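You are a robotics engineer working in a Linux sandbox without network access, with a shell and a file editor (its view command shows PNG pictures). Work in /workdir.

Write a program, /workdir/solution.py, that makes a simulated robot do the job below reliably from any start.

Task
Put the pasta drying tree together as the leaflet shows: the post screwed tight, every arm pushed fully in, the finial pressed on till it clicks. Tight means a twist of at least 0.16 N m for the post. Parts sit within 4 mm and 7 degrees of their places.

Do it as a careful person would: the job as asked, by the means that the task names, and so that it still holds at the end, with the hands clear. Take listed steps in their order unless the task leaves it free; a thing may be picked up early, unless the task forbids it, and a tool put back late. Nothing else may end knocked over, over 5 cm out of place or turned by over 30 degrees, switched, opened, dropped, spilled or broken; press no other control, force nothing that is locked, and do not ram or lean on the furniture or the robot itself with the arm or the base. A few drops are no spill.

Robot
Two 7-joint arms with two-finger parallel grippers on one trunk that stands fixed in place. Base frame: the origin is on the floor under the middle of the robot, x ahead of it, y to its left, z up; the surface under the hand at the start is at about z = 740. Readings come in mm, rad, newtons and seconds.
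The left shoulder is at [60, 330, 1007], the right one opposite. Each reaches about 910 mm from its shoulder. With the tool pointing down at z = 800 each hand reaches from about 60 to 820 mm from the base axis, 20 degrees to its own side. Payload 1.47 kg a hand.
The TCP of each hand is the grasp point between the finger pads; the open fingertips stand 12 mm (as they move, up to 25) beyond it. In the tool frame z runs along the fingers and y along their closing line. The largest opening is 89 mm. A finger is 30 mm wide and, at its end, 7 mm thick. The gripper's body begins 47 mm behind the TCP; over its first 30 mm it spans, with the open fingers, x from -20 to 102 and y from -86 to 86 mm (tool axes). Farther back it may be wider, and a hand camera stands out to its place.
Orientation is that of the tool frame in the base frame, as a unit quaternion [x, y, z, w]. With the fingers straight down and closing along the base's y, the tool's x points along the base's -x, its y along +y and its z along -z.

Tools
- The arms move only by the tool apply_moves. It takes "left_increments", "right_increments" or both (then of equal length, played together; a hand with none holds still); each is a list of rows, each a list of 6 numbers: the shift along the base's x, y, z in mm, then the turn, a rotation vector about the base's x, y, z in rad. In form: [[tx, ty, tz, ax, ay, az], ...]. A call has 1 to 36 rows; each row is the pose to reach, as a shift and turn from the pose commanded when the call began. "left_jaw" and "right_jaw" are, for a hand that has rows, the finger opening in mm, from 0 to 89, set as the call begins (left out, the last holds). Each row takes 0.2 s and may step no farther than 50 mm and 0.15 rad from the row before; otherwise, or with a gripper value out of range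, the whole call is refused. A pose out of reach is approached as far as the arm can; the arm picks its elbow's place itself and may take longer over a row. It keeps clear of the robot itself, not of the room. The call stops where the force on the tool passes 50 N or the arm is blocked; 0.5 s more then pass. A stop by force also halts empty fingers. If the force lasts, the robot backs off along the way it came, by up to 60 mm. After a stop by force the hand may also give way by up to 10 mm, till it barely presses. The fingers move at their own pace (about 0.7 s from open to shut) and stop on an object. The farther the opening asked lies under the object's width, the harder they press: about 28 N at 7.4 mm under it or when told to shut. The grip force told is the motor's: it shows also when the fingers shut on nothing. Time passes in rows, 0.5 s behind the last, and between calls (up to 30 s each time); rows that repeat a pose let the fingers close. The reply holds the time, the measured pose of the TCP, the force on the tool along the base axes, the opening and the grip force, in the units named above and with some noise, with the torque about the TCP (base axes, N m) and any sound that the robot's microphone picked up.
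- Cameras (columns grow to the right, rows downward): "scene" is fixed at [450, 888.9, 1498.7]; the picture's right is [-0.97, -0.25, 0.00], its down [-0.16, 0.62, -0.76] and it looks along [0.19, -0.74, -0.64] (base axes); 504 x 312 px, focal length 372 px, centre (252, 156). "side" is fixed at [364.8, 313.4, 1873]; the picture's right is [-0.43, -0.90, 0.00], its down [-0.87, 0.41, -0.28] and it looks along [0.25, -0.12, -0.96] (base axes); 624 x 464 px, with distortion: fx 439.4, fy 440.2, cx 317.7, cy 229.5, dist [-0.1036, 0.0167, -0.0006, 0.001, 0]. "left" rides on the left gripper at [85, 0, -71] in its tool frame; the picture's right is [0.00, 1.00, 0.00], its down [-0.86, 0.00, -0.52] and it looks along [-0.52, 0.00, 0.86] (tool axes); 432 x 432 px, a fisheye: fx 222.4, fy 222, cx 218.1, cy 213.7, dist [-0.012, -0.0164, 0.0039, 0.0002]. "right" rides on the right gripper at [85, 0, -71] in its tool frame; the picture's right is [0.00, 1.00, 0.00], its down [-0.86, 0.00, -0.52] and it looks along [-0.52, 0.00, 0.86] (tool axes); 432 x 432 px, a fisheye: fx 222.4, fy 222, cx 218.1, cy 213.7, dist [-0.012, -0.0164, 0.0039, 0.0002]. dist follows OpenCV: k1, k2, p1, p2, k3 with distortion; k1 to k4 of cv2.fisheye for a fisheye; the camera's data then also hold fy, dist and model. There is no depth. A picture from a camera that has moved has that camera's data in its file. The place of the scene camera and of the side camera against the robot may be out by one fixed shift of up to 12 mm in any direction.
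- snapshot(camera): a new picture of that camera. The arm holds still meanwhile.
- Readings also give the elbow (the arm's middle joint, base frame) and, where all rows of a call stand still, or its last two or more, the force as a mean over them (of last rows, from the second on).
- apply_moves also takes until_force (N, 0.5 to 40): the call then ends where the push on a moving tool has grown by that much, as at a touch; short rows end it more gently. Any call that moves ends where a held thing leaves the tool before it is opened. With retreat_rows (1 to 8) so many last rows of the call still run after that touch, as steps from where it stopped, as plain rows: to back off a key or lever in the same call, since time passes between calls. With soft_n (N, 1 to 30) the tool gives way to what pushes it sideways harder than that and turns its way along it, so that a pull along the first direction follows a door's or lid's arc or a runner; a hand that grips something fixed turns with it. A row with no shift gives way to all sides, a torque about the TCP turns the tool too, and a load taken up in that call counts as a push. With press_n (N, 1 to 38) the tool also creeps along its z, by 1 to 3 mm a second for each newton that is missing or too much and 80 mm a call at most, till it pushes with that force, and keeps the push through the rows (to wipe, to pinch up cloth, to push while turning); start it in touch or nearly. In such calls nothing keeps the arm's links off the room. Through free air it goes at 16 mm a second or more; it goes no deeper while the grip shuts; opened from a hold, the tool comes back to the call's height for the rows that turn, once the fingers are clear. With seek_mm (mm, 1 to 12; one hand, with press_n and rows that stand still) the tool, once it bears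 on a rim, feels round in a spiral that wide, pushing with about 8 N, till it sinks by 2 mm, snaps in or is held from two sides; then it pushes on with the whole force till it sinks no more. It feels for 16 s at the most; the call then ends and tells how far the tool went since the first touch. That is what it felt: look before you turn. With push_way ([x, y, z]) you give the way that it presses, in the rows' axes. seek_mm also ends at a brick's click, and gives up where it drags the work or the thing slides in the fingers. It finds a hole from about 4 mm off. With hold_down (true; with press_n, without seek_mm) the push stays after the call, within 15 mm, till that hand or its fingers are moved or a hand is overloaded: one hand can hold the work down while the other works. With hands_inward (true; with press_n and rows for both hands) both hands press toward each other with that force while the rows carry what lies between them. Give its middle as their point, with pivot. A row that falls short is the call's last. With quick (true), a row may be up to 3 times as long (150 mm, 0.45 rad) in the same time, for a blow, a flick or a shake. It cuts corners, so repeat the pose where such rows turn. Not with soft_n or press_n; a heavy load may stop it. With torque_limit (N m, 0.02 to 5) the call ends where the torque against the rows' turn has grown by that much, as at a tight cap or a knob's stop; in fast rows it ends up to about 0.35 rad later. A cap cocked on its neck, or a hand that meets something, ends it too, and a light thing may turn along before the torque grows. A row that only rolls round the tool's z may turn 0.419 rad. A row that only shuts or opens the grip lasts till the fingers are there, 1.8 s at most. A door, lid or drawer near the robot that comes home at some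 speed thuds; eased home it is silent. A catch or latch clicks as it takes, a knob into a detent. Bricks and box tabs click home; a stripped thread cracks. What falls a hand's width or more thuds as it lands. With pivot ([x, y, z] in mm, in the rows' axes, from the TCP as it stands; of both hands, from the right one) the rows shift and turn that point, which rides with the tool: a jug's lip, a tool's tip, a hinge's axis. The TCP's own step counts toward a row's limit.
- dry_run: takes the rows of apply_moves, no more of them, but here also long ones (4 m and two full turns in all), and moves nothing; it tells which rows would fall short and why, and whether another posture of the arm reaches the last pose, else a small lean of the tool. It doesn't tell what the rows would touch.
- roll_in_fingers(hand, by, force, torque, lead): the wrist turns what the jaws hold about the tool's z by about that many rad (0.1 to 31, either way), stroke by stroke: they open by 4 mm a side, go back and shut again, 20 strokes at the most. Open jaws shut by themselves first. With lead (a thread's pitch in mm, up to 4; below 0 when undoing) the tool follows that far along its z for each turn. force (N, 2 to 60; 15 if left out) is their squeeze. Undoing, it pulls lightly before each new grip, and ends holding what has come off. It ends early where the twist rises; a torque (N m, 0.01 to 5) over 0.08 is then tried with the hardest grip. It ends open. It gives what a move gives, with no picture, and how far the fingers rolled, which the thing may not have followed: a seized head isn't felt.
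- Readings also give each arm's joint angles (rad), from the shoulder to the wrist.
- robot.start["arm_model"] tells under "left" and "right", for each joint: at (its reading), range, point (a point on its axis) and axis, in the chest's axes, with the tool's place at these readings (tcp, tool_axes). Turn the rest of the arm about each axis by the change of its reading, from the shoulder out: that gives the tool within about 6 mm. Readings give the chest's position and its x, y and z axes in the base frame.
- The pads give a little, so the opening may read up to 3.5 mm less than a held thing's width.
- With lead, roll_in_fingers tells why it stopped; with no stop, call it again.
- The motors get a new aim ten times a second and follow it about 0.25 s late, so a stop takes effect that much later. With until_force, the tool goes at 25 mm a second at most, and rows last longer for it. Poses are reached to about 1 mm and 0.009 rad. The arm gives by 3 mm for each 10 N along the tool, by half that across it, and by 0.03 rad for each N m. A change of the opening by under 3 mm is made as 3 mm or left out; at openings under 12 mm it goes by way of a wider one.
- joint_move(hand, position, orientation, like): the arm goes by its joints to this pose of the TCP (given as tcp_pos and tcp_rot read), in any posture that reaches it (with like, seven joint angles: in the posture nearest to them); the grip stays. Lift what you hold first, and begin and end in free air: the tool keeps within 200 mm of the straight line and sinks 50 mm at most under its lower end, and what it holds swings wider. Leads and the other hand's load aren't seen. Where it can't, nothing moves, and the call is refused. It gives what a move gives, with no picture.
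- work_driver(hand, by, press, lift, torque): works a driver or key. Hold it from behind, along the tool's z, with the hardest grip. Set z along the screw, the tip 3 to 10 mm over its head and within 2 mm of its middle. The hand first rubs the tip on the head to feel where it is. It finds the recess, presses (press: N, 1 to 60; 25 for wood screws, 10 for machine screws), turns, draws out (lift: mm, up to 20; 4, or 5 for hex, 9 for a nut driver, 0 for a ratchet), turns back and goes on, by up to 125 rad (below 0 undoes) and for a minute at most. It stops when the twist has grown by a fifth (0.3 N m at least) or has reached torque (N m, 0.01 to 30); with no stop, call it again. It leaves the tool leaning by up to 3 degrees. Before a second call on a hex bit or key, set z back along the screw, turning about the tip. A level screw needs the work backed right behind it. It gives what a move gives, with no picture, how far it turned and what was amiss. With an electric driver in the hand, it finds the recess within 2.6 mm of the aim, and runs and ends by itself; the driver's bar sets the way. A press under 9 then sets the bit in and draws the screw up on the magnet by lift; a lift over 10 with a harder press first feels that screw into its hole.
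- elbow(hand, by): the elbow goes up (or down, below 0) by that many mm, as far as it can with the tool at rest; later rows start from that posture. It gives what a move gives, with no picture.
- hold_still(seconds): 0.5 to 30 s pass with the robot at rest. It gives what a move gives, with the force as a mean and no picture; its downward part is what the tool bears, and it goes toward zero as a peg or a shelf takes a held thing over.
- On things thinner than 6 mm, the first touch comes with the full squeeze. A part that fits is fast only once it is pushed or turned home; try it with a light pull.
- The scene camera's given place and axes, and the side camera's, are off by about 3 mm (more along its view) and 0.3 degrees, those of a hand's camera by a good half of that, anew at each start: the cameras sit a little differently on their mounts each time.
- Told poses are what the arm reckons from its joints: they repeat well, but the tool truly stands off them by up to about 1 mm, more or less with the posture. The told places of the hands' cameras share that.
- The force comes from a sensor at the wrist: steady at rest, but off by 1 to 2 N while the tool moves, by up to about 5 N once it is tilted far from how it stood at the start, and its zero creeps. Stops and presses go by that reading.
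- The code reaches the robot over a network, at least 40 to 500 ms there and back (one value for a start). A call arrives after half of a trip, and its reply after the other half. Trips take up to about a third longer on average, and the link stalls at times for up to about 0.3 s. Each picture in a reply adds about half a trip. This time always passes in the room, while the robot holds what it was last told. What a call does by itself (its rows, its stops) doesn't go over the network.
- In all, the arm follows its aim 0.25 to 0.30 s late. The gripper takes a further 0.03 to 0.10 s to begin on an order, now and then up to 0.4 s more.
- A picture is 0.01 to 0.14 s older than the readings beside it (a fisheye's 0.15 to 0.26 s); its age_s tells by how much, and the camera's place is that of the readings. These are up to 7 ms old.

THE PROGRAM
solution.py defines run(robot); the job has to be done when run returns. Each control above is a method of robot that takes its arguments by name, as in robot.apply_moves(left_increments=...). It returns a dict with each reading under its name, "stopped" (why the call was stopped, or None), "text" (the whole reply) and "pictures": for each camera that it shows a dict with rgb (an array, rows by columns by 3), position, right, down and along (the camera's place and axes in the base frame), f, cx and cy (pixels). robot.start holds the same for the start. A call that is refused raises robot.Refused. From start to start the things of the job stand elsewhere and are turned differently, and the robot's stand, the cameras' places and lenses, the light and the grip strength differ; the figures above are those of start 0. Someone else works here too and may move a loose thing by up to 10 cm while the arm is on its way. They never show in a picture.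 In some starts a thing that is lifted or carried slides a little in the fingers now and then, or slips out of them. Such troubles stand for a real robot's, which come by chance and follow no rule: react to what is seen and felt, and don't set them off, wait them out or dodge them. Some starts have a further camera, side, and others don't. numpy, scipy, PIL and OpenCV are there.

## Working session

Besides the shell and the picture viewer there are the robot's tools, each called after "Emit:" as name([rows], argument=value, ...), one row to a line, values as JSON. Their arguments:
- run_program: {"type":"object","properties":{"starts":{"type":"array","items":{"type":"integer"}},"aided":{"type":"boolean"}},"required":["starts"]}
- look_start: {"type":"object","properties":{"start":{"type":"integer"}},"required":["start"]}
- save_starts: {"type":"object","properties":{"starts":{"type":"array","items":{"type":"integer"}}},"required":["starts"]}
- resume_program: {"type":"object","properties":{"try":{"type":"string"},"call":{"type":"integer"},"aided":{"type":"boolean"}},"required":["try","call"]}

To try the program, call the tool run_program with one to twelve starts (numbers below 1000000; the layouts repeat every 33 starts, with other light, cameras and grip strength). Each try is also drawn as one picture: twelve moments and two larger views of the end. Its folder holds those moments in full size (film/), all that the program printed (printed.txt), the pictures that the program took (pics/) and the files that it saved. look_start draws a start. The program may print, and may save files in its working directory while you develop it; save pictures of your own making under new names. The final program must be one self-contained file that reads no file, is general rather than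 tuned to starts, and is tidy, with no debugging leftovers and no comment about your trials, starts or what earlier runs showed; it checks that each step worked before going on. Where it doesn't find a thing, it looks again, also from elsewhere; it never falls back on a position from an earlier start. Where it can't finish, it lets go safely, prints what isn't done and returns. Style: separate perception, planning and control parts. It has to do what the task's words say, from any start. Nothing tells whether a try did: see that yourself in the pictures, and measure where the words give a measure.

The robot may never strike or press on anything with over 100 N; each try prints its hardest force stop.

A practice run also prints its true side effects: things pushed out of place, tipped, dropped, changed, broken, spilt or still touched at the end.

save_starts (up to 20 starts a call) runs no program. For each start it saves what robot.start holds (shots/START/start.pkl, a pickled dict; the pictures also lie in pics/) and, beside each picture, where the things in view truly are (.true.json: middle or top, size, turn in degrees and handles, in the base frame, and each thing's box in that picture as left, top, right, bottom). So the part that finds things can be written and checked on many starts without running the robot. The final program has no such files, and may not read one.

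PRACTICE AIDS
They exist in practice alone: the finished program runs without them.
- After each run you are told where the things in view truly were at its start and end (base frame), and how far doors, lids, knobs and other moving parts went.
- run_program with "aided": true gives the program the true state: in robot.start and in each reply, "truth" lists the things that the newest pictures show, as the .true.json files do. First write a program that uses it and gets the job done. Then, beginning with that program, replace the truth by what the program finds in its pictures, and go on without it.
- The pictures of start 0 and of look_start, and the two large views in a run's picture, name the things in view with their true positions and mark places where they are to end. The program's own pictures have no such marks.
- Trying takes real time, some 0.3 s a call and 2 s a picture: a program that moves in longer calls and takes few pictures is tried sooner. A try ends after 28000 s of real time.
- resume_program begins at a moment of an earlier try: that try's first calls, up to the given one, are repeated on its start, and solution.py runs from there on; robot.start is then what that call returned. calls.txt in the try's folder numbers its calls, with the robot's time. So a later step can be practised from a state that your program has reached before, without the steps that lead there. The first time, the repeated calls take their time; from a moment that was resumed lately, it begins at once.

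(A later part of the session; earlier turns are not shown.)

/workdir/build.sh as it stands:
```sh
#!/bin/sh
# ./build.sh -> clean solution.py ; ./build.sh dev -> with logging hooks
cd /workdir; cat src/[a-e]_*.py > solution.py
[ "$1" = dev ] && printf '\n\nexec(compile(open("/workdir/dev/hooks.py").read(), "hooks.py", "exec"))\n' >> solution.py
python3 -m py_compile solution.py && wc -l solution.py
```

```bash
cd /workdir; cat src/e_task.py | sed -n 420,760p; ls runs | tail -8
```

```text
            start = hand.rotation
            twist = self.twist_post(hand)
            if twist >= TIGHT:
                print(f"The post is tight, at {twist:.2f} N m.")
                helper.withdraw()
                return
            hand.roll(turn_vector(start @ hand.rotation.T)[2])
        self.to_turn = WHOLE_THREAD
        raise Setback("the post does not get tight")

    def twist_post(self, hand):
        """Turn the post until it resists, then on in small steps; returns the twist that it bears."""
        slack, twist = hand.torque[2], 0.0
        self.grip_post(hand)
        for _ in range(14 if hand.roll(-0.8, step=0.04, torque_limit=TIGHT) else 0):
            hand.roll(-0.012)
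            twist = hand.torque[2] - slack
            if twist >= TIGHTENING:
                break
        hand.release()
        return twist

    # ---- the head and the arms ----------------------------------------------

    def fit_head(self):
        world = self.world
        hand, path = self.stack(world.head, SHOULDER, TENON_LENGTH)
        if abs(hand.held_pose.foot[2] - SHOULDER) > 3:
            hand.press(-UP, 12)
            self.eyes.measure_held(hand, self.eyes.hand_view(hand))
        if hand.held_pose.foot[2] - SHOULDER > 7:
            raise Setback("the head does not go all the way down")
        self.leave(hand, Pose(world.on_axis(SHOULDER), UP), "fitted", path)

    def fit_arm(self):
        """Fit an arm to the lowest empty hole, and look whether it is fully in."""
        world = self.world
        self.require(world.base)
        holes = sorted(set(range(len(world.arms))) - {arm.hole for arm in world.fitted_arms()})
        hand = self.fetch_arm(holes)
        arm, path = hand.part, self.face_hole(hand, hand.in_hand, holes[0])
        try:
            home = self.insert_arm(hand, holes[0])
        except Slip as slip:
            if length((slip.place - world.base.pose.foot)[:2]) < HEAD.radius - 5:
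                self.note_in_hole(arm, holes[0])
            raise
        self.note_in_hole(arm, holes[0])
        self.leave(hand, arm.pose, "fitted", path)
        if arm.stands_out(self.see_arm(hand, arm)) < 8 and home:
            self.proud.remove(arm)
        print(f"Arm {arm.hole + 1} is in its hole.")

    def note_in_hole(self, arm, hole):
        """An arm is in a hole, and counts as standing out until it is seen not to."""
        arm.state, arm.hole = "fitted", hole
        self.world.turn_head(self.world.hole_heading)
        self.proud.append(arm)
        self.checked, self.pushes[arm] = False, 0

    def see_arm(self, hand, arm):
        """A fitted arm's pose as the hand's camera shows it, or as it should be if that is not clear."""
        view = self.eyes.hand_view(hand)
        pose = self.eyes.locate_arm(view, arm)
        if pose is None and not self.eyes.sees_in_hole(view, arm):
            if shows_bare_head(view, arm.pose, -HOLE_DEPTH):
                arm.lose()
                self.proud = [other for other in self.proud if other is not arm]
                raise Setback("an arm has not stayed in its hole")
            if self.eyes.is_gone([view], arm):
                self.world.arms_doubted = True
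                raise Setback("an arm does not show in its hole")
        return pose or arm.pose

    def fetch_arm(self, holes):
        """Get an arm into a hand and settle which hand holds the head; returns the hand with the arm."""
        world, planner = self.world, self.planner
        for _ in range(4):
            for hand in self.hands:
                if hand.part:
                    self.station = None if hand.sags else planner.station(hand, hand.in_hand, holes)
                    if self.station:
                        return hand
                    self.put_down(hand)
            arms = [arm for arm in world.parts("loose") if arm.shape is DOWEL]
            if not arms:
                raise Setback("no further arm can be found")
            if station := self.station:
                hand = station.holder.other
                own = [arm for arm in arms if arm.middle[1] * np.sign(hand.arm.shoulder[1]) > 0]
                if grasp := self.best_arm(own, hand, lambda *held: planner.way_to_hole(*held, holes[0], station)):
                    self.take(grasp)
                    return hand
                self.leave_station()
            grasps = [grasp for hand in self.hands if (grasp := self.best_arm(arms, hand))]
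            for grasp in sorted(grasps, key=lambda grasp: grasp.cost):
                if planner.station(grasp.hand, tip_first(DOWEL, grasp.hold.in_hand()), holes):
                    self.take(grasp)
                    break
            else:
                self.shift(arms, self.tree_disc())
        raise Setback("no arm can be brought to the head")

    def best_arm(self, arms, hand, onward=None):
        grasps = [self.planner.grasp(arm, "fit", [hand], onward) for arm in arms]
        return min(filter(None, grasps), key=lambda grasp: grasp.cost, default=None)

    def leave_station(self):
        self.station = None
        for hand in self.hands:
            hand.withdraw()

    def face_hole(self, hand, in_hand, hole):
        """Bring the hand before the head, and have the other turn a hole toward it; returns the way in."""
        world, station, holder = self.world, self.station, hand.other
        path = self.planner.way_to_hole(hand, in_hand, hole, station)
        self.go_to(hand, path, "the head")
        if not holder.busy:
            hand.busy = True
            self.come_over_tree(holder, station.holder_path)
            if holder.feel(world.on_axis(holder_height(world)), 4):
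                raise Setback("the fingers touched something on their way to the head")
            holder.busy = True
        if world.hole_heading is None:
            self.find_holes(hand)
        self.turn_head(wrap(station.heading - world.hole_heading - HOLE_ANGLES[hole]))
        return path

    def find_holes(self, hand):
        """Look at the bare head from the side, turning it if its holes do not show well."""
        heading = self.station.heading
        hand.advance(hand.aim[0], hand.aim[1] - 110 * level(heading) + 25 * UP)
        for _ in range(4):
            view = self.eyes.hand_view(hand)
            self.eyes.measure_head(view, [2 * level(heading + np.pi / 2)])
            if self.eyes.measure_holes(view):
                return hand.withdraw()
            self.turn_head(1.2)
        raise Setback("the holes in the head cannot be made out")

    def turn_head(self, angle):
        """Turn the head on its tenon. The holder ends as it began, and presses the tree onto the table."""
        world, holder = self.world, self.station.holder
        holder.release()
        self.eyes.measure_head(self.eyes.hand_view(holder), [2 * X, 2 * Y])
        holder.move(self.station.holder_path.rotation, world.on_axis(holder_height(world)))
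        top = holder.way_out[0][1][2]
        try:
            run_up = np.sign(angle) * min(abs(angle), holder.roll_room(-np.sign(angle)))
            holder.roll(-run_up)
            holder.grip(2 * HEAD.radius, "head")
            start = holder.rotation
            holder.roll(angle, step=0.2)
            if world.hole_heading is not None:
                world.turn_head(world.hole_heading + heading_of(holder.rotation[:, 0]) - heading_of(start[:, 0]))
            if abs(angle - run_up) > 0.05:
                holder.release()
                holder.roll(run_up - angle)
                holder.grip(2 * HEAD.radius, "head")
        finally:
            holder.way_out = [(holder.aim[0], at_height(holder.position, top))]
        holder.shift(-2.5 * UP)

    def insert_arm(self, hand, hole):
        """Push the held arm into a hole; tells whether it went to the bottom.

        If it meets the rim it has slid in the fingers: it is measured anew, then tried higher and lower.
        If that fails, or its tip is far from where it should be, it has to be laid down and taken anew.
        """
        world, eyes, as_taken = self.world, self.eyes, hand.in_hand

        def stand_off(gap):
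            seat = world.arm_pose(hole)
            return tool_pose(hand.in_hand, seat.shifted((HOLE_DEPTH + gap) * seat.axis), hand.aim[0][:, 1])

        hand.advance(*stand_off(45))
        for attempt, pitch in enumerate((0, 0, -0.024, 0.024, -0.048, 0.048, -0.072)):
            if attempt < 2:
                hand.move(*stand_off(VIEWING_GAP), pace=0.4)
                view = eyes.hand_view(hand)
                eyes.measure_head(view, [2 * np.cross(UP, world.arm_pose(hole).axis)])
                if not eyes.measure_held_arm(hand, view, touched=attempt > 0):
                    break
                rise, measured = attempt * eyes.measure_hole(view, hole), hand.in_hand
            hand.in_hand = measured.turned(pitch * Y, ARM_GRIP)
            seat = world.arm_pose(hole).shifted(rise * UP)
            slack = hand.other.torque[2]
            short = self.push_in(hand, seat, HOLE_DEPTH, 5)
            if short < HOLE_DEPTH - 6:
                short = self.ease_in(hand, hand.position - short * seat.axis, seat.axis, slack)
            if short < 10:
                return short < 4
            if short > HOLE_DEPTH - 6 and attempt == 0:
                hand.in_hand = hand.in_hand.shifted((HOLE_DEPTH - short) * hand.in_hand.axis)
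            hand.way_out[1:] = [stand_off(VIEWING_GAP)]
        hand.in_hand, hand.sags = as_taken, True
        raise Setback("the arm does not sit in the fingers so that it goes into its hole")

    @staticmethod
    def ease_in(hand, home, back, slack):
        """Press an arm home; returns how far the hand stays back from its place for that.

        An arm that binds sideways twists the head in the other hand, which then turns along.
        """
        for goes_left in (3, 2, 1, 0):
            hand.press(-back, 7)
            short, twist = (hand.position - home) @ back, hand.other.torque[2] - slack
            if short < 0 or abs(twist) < 0.045 or not goes_left:
                return short
            hand.other.roll(0.03 * np.sign(twist))

    def push_arm(self):
        """Push home an arm that stands out, with shut fingers on its end, which rises as the arm goes in."""
        world, arm = self.world, self.proud[0]
        self.require(world.base)
        self.proud.remove(arm)
        self.pushes[arm] += 1
        self.checked = False
        if not (self.station and self.planner.way_to_hole(self.station.holder.other, PUSHING, arm.hole, self.station)):
            self.leave_station()
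            stations = [self.planner.station(hand, PUSHING, [arm.hole]) for hand in self.hands]
            self.station = min(filter(None, stations), key=lambda station: station.cost, default=None)
        if self.station is None:
            raise Setback("the arm that stands out cannot be reached")
        hand = self.station.holder.other
        hand.set_jaw(0)
        path = self.face_hole(hand, PUSHING, arm.hole)
        world.turn_head(heading_of(self.see_arm(hand, arm).axis) - HOLE_ANGLES[arm.hole])
        seat = world.arm_pose(arm.hole)
        rotation, home = tool_pose(PUSHING, seat.shifted(-6 * UP), path.rotation[:, 1])
        back = unit(seat.axis - 0.4 * UP)
        hand.advance(rotation, home + 30 * back)
        slack = hand.other.torque[2]
        if not hand.feel(home - 6 * back, 5, (0, 20)):
            raise Setback("the fingers have missed the end of the arm")
        self.ease_in(hand, home, back, slack)
        hand.way_out.append((rotation, home + 20 * back))
        hand.withdraw()

    def look_over(self):
        """See from above, and from as many sides as it takes, that every arm is still there and fully in."""
        world, eyes = self.world, self.eyes
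        self.require(world.base)
        self.leave_station()
        for hand in self.hands:
            self.put_down(hand)
            hand.set_jaw(0)
        measures, headings, shown, missed = {arm: [] for arm in world.fitted_arms()}, [], set(), set()
        while len(headings) < 4 and (unmeasured := [arm for arm in measures if not measures[arm]]):
            view = self.view_from_above(unmeasured, headings)
            seen = eyes.survey(view)
            for arm in seen:
                measures[arm].append(seen[arm])
            if not seen:
                eyes.follow(view, world.base)
            shown |= {arm for arm in unmeasured if arm in seen or eyes.sees_in_hole(view, arm)}
            missed |= {arm for arm in unmeasured if eyes.is_gone([view], arm)}
        self.judge_arms(measures, fallen=missed - shown)

    def view_from_above(self, arms, headings):
        """A view down on these arms of the tree from a new side, whose heading is added to those used."""
        ways = [(path.cost, hand, path) for hand in self.hands
                if (path := self.planner.way_to_survey(hand, arms, headings))]
        if not ways:
            raise Setback("no hand gets over the tree to look at it")
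        _, hand, path = min(ways, key=lambda way: way[0])
        self.travel(hand, path.first)
        headings.append(heading_of(path.rotation[:, 0]))
        hand.run(np.zeros((1, 6)))
        return self.eyes.hand_view(hand)

    def judge_arms(self, measures, fallen):
        """Settle which arms are to be pushed, from how far each was seen to stand out, and which to be looked for."""
        self.proud, self.stuck, self.checked, self.world.arms_doubted = [], [], True, False
        for arm, pushes in ((arm, self.pushes[arm]) for arm in measures):
            protrusion = np.mean(measures[arm] or [STANDING_OUT[1]])        # unmeasured, it gets one push to be sure
            if arm in fallen:
                arm.lose()
            elif protrusion > STANDING_OUT[min(pushes, 2)]:
                (self.proud if pushes < 3 else self.stuck).append(arm)
        if fallen:
            raise Setback("an arm has not stayed in its hole")

    # ---- the finial ---------------------------------------------------------

    def fit_finial(self):
        self.leave_station()
        for hand in self.hands:
            hand.clicked = False
        hand, path = self.bring_over(self.world.finial, HEAD_TOP, PEG_LENGTH)
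        self.find_peg(hand)
        self.press_till_click(hand, (10, 14, 18))
        self.leave(hand, Pose(self.world.on_axis(HEAD_TOP), UP), "fitted", path)

    def find_peg(self, hand):
        """Set the finial on its peg, which is measured with the finial held beside it."""
        world = self.world
        for spacing in (0.4, 0.5, 0.7):
            beside = world.on_axis(HEAD_TOP + PEG_LENGTH + 20) - 45 * level(heading_of(hand.rotation[:, 0]))
            self.eyes.measure_head(self.hover(hand, beside), [3 * X, 3 * Y], above=140)
            if self.find_pin(hand, HEAD_TOP, PEG_LENGTH, spacing, 20):
                return
        raise Setback("the finial does not go onto its peg")

    def press_till_click(self, hand, forces):
        for force in forces:
            if not hand.clicked:
                hand.press(-UP, force)
        if hand.clicked:
            print("The finial has clicked.")
            self.clicked, self.checked = True, False

    def press_finial(self):
        """Press on the ball with shut fingers, harder than the grip could."""
        finial = self.world.finial
        hand, path = self.way_over_tree(HEAD_TOP + FINIAL.length + fingertip(0), (0.0, 0.15, 0.3))
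        proud = self.touch_top(hand, self.come_over_tree(hand, path))
        if proud is None:
            finial.lose()
        elif proud > PEG_LENGTH - 2:
            finial.state, finial.pose = "loose", finial.pose.shifted(proud * UP)
        if finial.state != "fitted":
            raise Setback("the finial is not on its peg")
        self.press_till_click(hand, (18, 25, 32, 38))
        hand.withdraw()
        if not self.clicked:
            raise Setback("the finial does not click")


def run(robot):
    job = Job(robot)
    try:
        job.work()
    finally:
        job.finish()
040_start112
040_start113
040_start114
040_start115
040_start116
040_start117
040_start118
042_start114
```

Emit:
resume_program(try="040_start114", call=147, aided=true)

```text
start 114: the program ran to its end; ended at 479 s after 115 calls; force stops 0; side effects: none; picture: runs/043_start114/film.png
truly, at the start (base frame, mm): round tree base middle [654.0, -35.0, 759.0], turned -128.0 degrees; drilled head middle [846.0, -134.0, 826.0], turned -64.0 degrees; dowel arm middle [619.0, 356.0, 760.0], turned -103.0 degrees; dowel arm middle [631.0, -276.0, 760.0], turned -104.0 degrees; dowel arm middle [662.0, 346.0, 760.0], turned -103.0 degrees; dowel arm middle [673.0, -286.0, 760.0], turned -104.0 degrees; dowel arm middle [705.0, 335.0, 760.0], turned -103.0 degrees; dowel arm middle [716.0, -297.0, 760.0], turned -104.0 degrees; dowel arm middle [748.0, 325.0, 760.0], turned -103.0 degrees; dowel arm middle [759.0, -307.0, 760.0], turned -104.0 degrees; post middle [676.0, 185.0, 761.0], turned -8.0 degrees; ball finial middle [519.0, -209.0, 758.0], turned -114.0 degrees
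truly, at the end (base frame, mm): round tree base middle [543.0, 2.0, 759.0], turned -143.0 degrees; drilled head middle [543.0, 1.0, 962.0], turned 131.0 degrees; dowel arm middle [549.0, 72.0, 926.0], turned -95.0 degrees; dowel arm middle [557.0, -153.0, 759.0], turned -85.0 degrees; dowel arm middle [662.0, 346.0, 760.0], turned -104.0 degrees; dowel arm middle [673.0, -286.0, 760.0], turned -104.0 degrees; dowel arm middle [589.0, -53.0, 910.0], turned -49.0 degrees; dowel arm middle [716.0, -297.0, 760.0], turned -104.0 degrees; dowel arm middle [748.0, 325.0, 760.0], turned -104.0 degrees; dowel arm middle [759.0, -307.0, 760.0], turned -104.0 degrees; post middle [543.0, 2.0, 833.0], turned 28.0 degrees; ball finial middle [519.0, -209.0, 758.0], turned -114.0 degrees
Setback: an arm has not stayed in its hole.
The tree is put together.
```

```bash
cd /workdir; grep -v "^\[[0-9]* [0-9]*\]   [LR] " runs/043_start114/log.txt | cut -c1-220 | head -120
```

```text
[0 273]     camera [ 85.6   1.8 -67.8]
[0 273]     camera [ 85.9  -0.1 -70.5]
[0 273] == fit_arm
[6 286]   snap left
[6 286]     fit base share 1.00 moved [-0.4 -2.2  0. ] turn 0.0 at [542.6  -1.2 740. ] ERR [ 0.6 -1.2  0. ]
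[6 286]     fit head share 0.96 moved [-0.4  0.8  0. ] turn 0.0 at [542.2  -0.4 876. ] ERR [ 0.2 -0.4  0. ]
[10 293]   snap right
[10 293]     fit head share 0.99 moved [0.1 0.  0. ] turn 0.0 at [542.3  -0.4 876. ] ERR [ 0.3 -0.4  0. ]
[10 293]     pattern 128 margin 1.13 [128.0]
[12 295]   snap left
[12 295]     fit head share 0.96 moved [-0.7  0.5  0. ] turn 0.0 at [541.6   0.1 876. ] ERR [-0.4  0.1  0. ]
[20 308]   snap right
[20 308]     fit head share 0.98 moved [0.6 0.  0. ] turn 0.0 at [542.1   0.1 876. ] ERR [ 0.1 -0.9  0. ]
[20 308]     fit arm share 0.00 moved [-0.1  1.1  0.1] turn 0.0 at [544.6 -31.1 911.7] ERR [-0.3  4.1 18.6]
[20 308]     fit arm share 0.00 moved [ 0.  0. -0.] turn 0.0 at [544.7 -32.2 911.6] ERR [-0.2  3.  18.6]
[20 308]     fit arm share 0.00 moved [-0.1  0.7  6. ] turn 3.0 at [544.6 -31.5 917.6] ERR [-0.2  3.9 20.4]
[20 308]     fit arm share 0.00 moved [-0.1  0.8  6.3] turn 3.1 at [544.6 -31.4 917.9] ERR [-0.3  3.9 20.5]
[20 308]     fit arm share 0.00 moved [ 0.2 -1.9 -6.9] turn 3.5 at [545.  -36.1 894.7] ERR [ 0.1  0.  13.7]
[20 308]     fit arm share 0.00 moved [ 0.2 -1.9 -6.9] turn 3.5 at [545.  -36.1 894.7] ERR [ 0.1  0.  13.7]
[20 308]     fit arm share 0.00 moved [0. 0. 0.] turn 0.0 at [545.1 -37.1 891.7] ERR [ 0.1 -0.6 13. ]
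[20 308]     fit arm share 0.00 moved [-0.1  0.8  2.5] turn 1.3 at [545.  -36.3 894.1] ERR [ 0.1 -0.1 13.7]
[20 308]     bare head True
[20 308]     held arm False [67.7  0.  92.1] [([551.0, -115.0, 893.0], 27)]
[20 308]     hole 0 turn 0.6 rise 1.0 share 1.00
[22 313]     short 19.9 arm
[25 316]   snap right
[25 316]     fit head share 0.96 moved [0.3 0.  0. ] turn 0.0 at [542.4   0.2 876. ] ERR [ 0.4 -0.8  0. ]
[25 316]     fit arm share 0.00 moved [-0.1  1.   8.5] turn 4.2 at [544.8 -32.3 919.5] ERR [-0.8  5.3 22.5]
[25 316]     fit arm share 0.00 moved [-0.1  1.   8.6] turn 4.2 at [544.8 -32.3 919.5] ERR [-0.8  5.3 22.6]
[25 316]     fit arm share 0.00 moved [ 0.1 -1.3 -4.9] turn 2.5 at [545.3 -36.6 895.9] ERR [-0.4  1.5 15.5]
[25 316]     fit arm share 0.00 moved [ 0.1 -1.3 -5. ] turn 2.6 at [545.3 -36.6 895.8] ERR [-0.4  1.5 15.5]
[25 316]     fit arm share 0.00 moved [0. 0. 0.] turn 0.0 at [545.5 -38.1 891. ] ERR [-0.3  0.5 14.3]
[25 316]     fit arm share 0.00 moved [-0.1  1.4  4.5] turn 2.3 at [545.3 -36.7 895.5] ERR [-0.4  1.4 15.6]
[25 316]     bare head True
[25 316]     held arm False [67.7  0.  92.1] [([553.0, -117.0, 891.0], 31)]
[25 316]     hole 0 turn 0.2 rise 1.5 share 1.00
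[27 322]     short 10.8 arm
[32 328]   snap right
[32 328]     fit arm share 0.00 moved [-1.  -0.1  0. ] turn 0.6 at [540.5   9.  911.5] ERR [ -9.6  81.4 149.9]
[32 328]     arm 0 None
[32 328]     fit arm share 0.00 moved [-1.  -0.1  0. ] turn 0.6 at [540.5   9.  911.5] ERR [ -9.6  81.4 149.9]
[32 328]     bare head True
[32 328] >>> Setback: an arm has not stayed in its hole.
[32 328] == take_stock
[37 337]   snap left
[38 337]   snap right
[38 337]     find arm 760 | 1.85 [ 557.7 -147.5] ERR [0.7 4.5 1. ] | 0.90 [ 789.2 -634. ] ERR [  30.2 -327.     0. ]
[38 337]     find arm 746 | 1.92 [ 562.7 -151.2] ERR [  5.7   0.8 -13. ] | 0.91 [ 798.4 -643.4] ERR [  39.4 -336.4  -14. ]
[38 337]     find arm 772 | 1.83 [ 553.  -130.5] ERR [-4.  21.5 13. ] | 1.05 [ 555.5 -215.7] ERR [ -1.5 -63.7  13. ]
[38 337] == inspect
[40 351]   snap right
[43 355]   snap right
[43 355]     fit arm share 1.00 moved [-0.3  0.7  0. ] turn 0.7 at [ 564.3 -230.4  746. ] ERR [  4.4   1.5 -13. ]
[43 355]     fit arm share 1.00 moved [ 0.2 -0.2 -0.6] turn 10.0 at [ 564.5 -230.7  745.4] ERR [ 0.8 -0.1 -0.2]
[43 355]     fit arm share 1.00 moved [ 2.2 -0.2 -7.6] turn 10.0 at [ 564.5 -230.7  745.4] ERR [ 0.8 -0.1 -0.2]
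[43 355]     fit arm share 1.00 moved [  4.2   0.1 -14.5] turn 10.0 at [ 564.5 -230.5  745.5] ERR [ 0.7  0.1 -0.2]
[43 355]     fit arm share 1.00 moved [  6.2   0.1 -21.5] turn 10.0 at [ 564.5 -230.5  745.5] ERR [ 0.7  0.  -0.2]
[43 355]     fit arm share 1.00 moved [  8.3   0.3 -28.4] turn 10.0 at [ 564.5 -230.5  745.6] ERR [ 0.7  0.1 -0.1]
[43 355]     fit arm share 1.00 moved [ 10.3   0.4 -35.4] turn 10.0 at [ 564.4 -230.4  745.6] ERR [ 0.7  0.2 -0.1]
[43 355]     triangulated arm [ 557.8 -152.1  758.8] [-8.4 98.2 16.6] ERR [ 0.8 -0.1 -0.2]
[43 355] == fit_arm
[43 355] GRASP left arm [705. 335. 760.] tilt 45 drop 11 sense -1 cost 0.5
[48 366]   snap left
[48 366]     fit arm share 0.95 moved [0.7 0.9 0. ] turn 0.5 at [723.6 413.8 760. ] ERR [-0.1  1.1  0. ]
[58 387]   snap right
[58 387]     fit base share 1.00 moved [0.8 0.1 0. ] turn 0.0 at [543.2   0.2 740. ] ERR [ 0.2 -1.8  0. ]
[58 387]     fit head share 0.85 moved [-0.3  0.6  0. ] turn 0.0 at [542.9   0.8 876. ] ERR [ 0.9 -0.2  0. ]
[61 391]   snap right
[61 391]     fit head share 0.87 moved [ 0.1 -0.7  0. ] turn 0.0 at [543.    0.1 876. ] ERR [ 1.  -0.9  0. ]
[72 409]   snap left
[72 409]     fit head share 1.00 moved [-0.3  0.   0. ] turn 0.0 at [542.7   0.1 876. ] ERR [-0.3 -0.9  0. ]
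[72 409]     fit arm share 1.00 moved [ 0.3  3.9 -0.3] turn 0.1 at [545.3  36.9 911.1] ERR [-0.5  2.6  1.4]
[72 409]     held arm True [64.4  0.  89.6] [([552.0, 114.0, 910.0], 3)]
[72 409]     hole 0 turn -0.9 rise 0.4 share 1.00
[74 413]     short 33.9 arm
[76 414]   snap left
[76 414]     fit head share 1.00 moved [-0.3  0.   0. ] turn 0.0 at [542.4   0.1 876. ] ERR [-0.6 -0.9  0. ]
[76 414]     fit arm share 1.00 moved [-0.1  0.9 -5.2] turn 2.6 at [545.1  33.6 907.3] ERR [-0.5  0.2  0.1]
[76 414]     held arm True [62.8  0.2 95.4] [([553.0, 113.0, 910.0], 2)]
[76 414]     hole 0 turn 0.0 rise 0.2 share 1.00
[78 420]     short 1.2 arm
[84 428]   snap left
[84 428]     fit arm share 1.00 moved [ 0.3 -0.   0. ] turn 0.0 at [541.8  -8.9 911.5] ERR [-0.1 -1.2 -1.1]
[84 428]     arm 0 -0.1
[84 428] >>> Arm 1 is in its hole.
[84 428] == fit_arm
[84 428] GRASP left arm [619. 356. 760.] tilt 45 drop 11 sense 1 cost 0.5
[87 432]   snap left
[87 432]     fit arm share 1.00 moved [ 0.9 -1.1  0. ] turn 0.7 at [637.9 432.9 760. ] ERR [-0.  -0.9  0. ]
[95 443]   snap right
[95 443]     fit head share 0.88 moved [ 1.  -0.1  0. ] turn 0.0 at [543.3  -0.  876. ] ERR [ 0.3 -1.   0. ]
[103 456]   snap left
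[103 456]     fit head share 0.96 moved [-1.   0.1  0. ] turn 0.0 at [542.3   0.1 876. ] ERR [-0.7  0.1  0. ]
[103 456]     fit arm share 1.00 moved [-0.1  0.7 -0.1] turn 0.1 at [545.8  33.5 927.2] ERR [-0.8 -0.8  0.1]
[103 456]     held arm True [67.2  0.2 91.4] [([553.0, 114.0, 927.0], 0)]
[103 456]     hole 1 turn 0.2 rise 1.8 share 0.96
[105 463]     short 0.9 arm
[111 470]   snap left
[111 470]     fit arm share 1.00 moved [-0.6  0.   0. ] turn 0.5 at [541.1  -8.9 927.5] ERR [-1.1 -1.2 -2.1]
[111 470]     arm 1 -0.8
[111 470] >>> Arm 2 is in its hole.
[111 470] == finish
[113 473]    put_down left None False
[113 473]    put_down right None False
[113 473]    put_down left None False
[113 473]    put_down right None False
[115 479] >>> The tree is put together.
```

View /workdir/runs/043_start114/film.png

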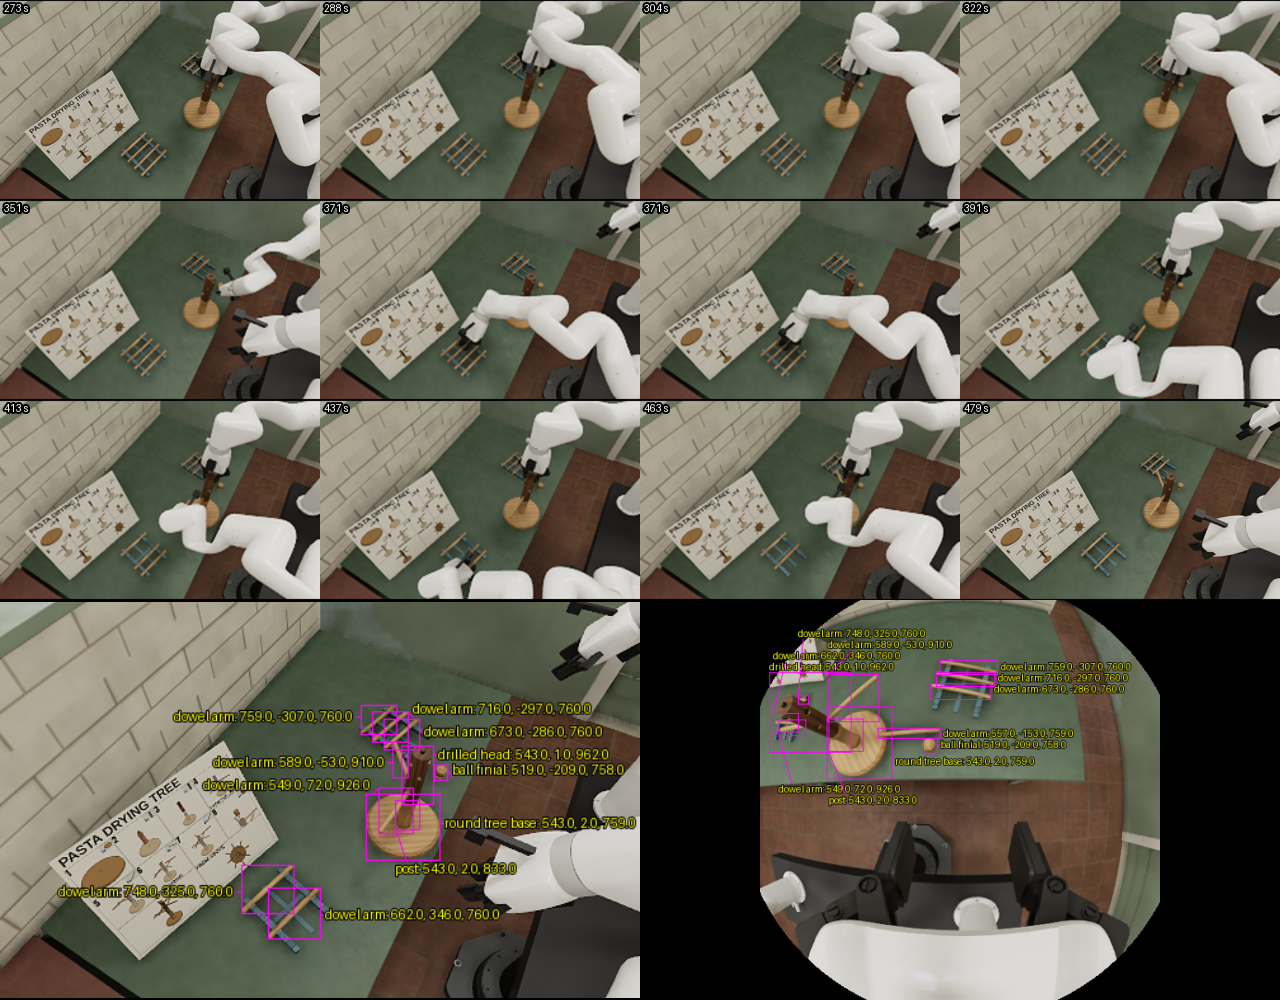

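```bash
cd /workdir; rm -f dev/from114 dev/blind; ls dev/stress.json dev/resume.json 2>&1; ./build.sh; md5sum solution.py; awk 'length>120' solution.py | wc -l; grep -n -i -E "debug|todo|truth|trial|start [0-9]|open\(|exec\(|pickle|/workdir" solution.py; python3 -m pyflakes solution.py 2>&1 | head; cp solution.py dev/solution_044.py; mkdir -p dev/src_044; cp src/*.py dev/src_044/; cd dev; timeout 500 python3 mock.py 20 25 2>&1 | tail -12
```

```text
ls: cannot access 'dev/stress.json': No such file or directory
ls: cannot access 'dev/resume.json': No such file or directory
2630 solution.py
7660ef63d7b4e4268e0d62ce0e01770a  solution.py
0
1694:                path, trial = self.way_to_set(hand, shape, in_hand, pose), Part(shape, pose)
1695:                takes = (self.way_to_take(taker, trial, hold)
1696:                         for hold in holds_for(trial, "fit") for taker in (hand, hand.other))
python3.13: No module named pyflakes
20 OK sim 605s calls 361 pics 59 cpu 50s grips 11 {'pushed 1': (319, np.float64(1.0))} []
25 OK sim 600s calls 356 pics 57 cpu 37s grips 12 {} []
```

```bash
cd /workdir; grep -n "trial" src/*.py; sed -i 's/path, trial = self.way_to_set/path, laid = self.way_to_set/; s/self.way_to_take(taker, trial, hold)/self.way_to_take(taker, laid, hold)/; s/holds_for(trial, "fit")/holds_for(laid, "fit")/' src/c_planning.py; grep -n "\blaid\b" src/c_planning.py; ./build.sh; sed -n 1675,1705p solution.py; cp solution.py dev/solution_044.py; cp src/*.py dev/src_044/; md5sum solution.py
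```

```text
src/c_planning.py:561:                path, trial = self.way_to_set(hand, shape, in_hand, pose), Part(shape, pose)
src/c_planning.py:562:                takes = (self.way_to_take(taker, trial, hold)
src/c_planning.py:563:                         for hold in holds_for(trial, "fit") for taker in (hand, hand.other))
561:                path, laid = self.way_to_set(hand, shape, in_hand, pose), Part(shape, pose)
562:                takes = (self.way_to_take(taker, laid, hold)
563:                         for hold in holds_for(laid, "fit") for taker in (hand, hand.other))
2630 solution.py

    def leads_out(self, hand, path, opening, part, in_hand):
        """Whether the arm gets from the start of this path to its lookout, with this part in the hand if any."""
        balls = hand_balls(opening)
        if part and part.shape is not BASE:
            balls = np.vstack([balls, part_balls(part.shape, in_hand)])
        space = self.space(hand, without=[part])
        return (space.gaps(hand.arm.balls(path.first[None], balls))[0] > 5
                and plan_travel(self.world, hand, path.first, hand.lookout, space, balls, self.rng))

    def way_to_rest(self, hand, part, in_hand, keep_clear, for_good=False):
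        """The way with a held part to a free place, and that place; unless for good, it can be taken again there."""
        world, shape = self.world, part.shape
        for rank, way in enumerate(RESTING[shape][:2]):
            if shape is DOWEL and rank == 0:
                poses = free_slots(world)
            else:
                poses = free_places(world, part, way, hand.arm.shoulder, keep_clear)
            for pose in poses:
                path, laid = self.way_to_set(hand, shape, in_hand, pose), Part(shape, pose)
                takes = (self.way_to_take(taker, laid, hold)
                         for hold in holds_for(laid, "fit") for taker in (hand, hand.other))
                if path and (for_good or any(takes)) and self.leads_out(hand, path, 2 * shape.radius, part, in_hand):
                    return replace(path, cost=path.cost + 4 * rank), pose
        return None, None


# =============================================================================
# Control
# =============================================================================

b1c1310de25cbbf24462fb48c2b70656  solution.py
```

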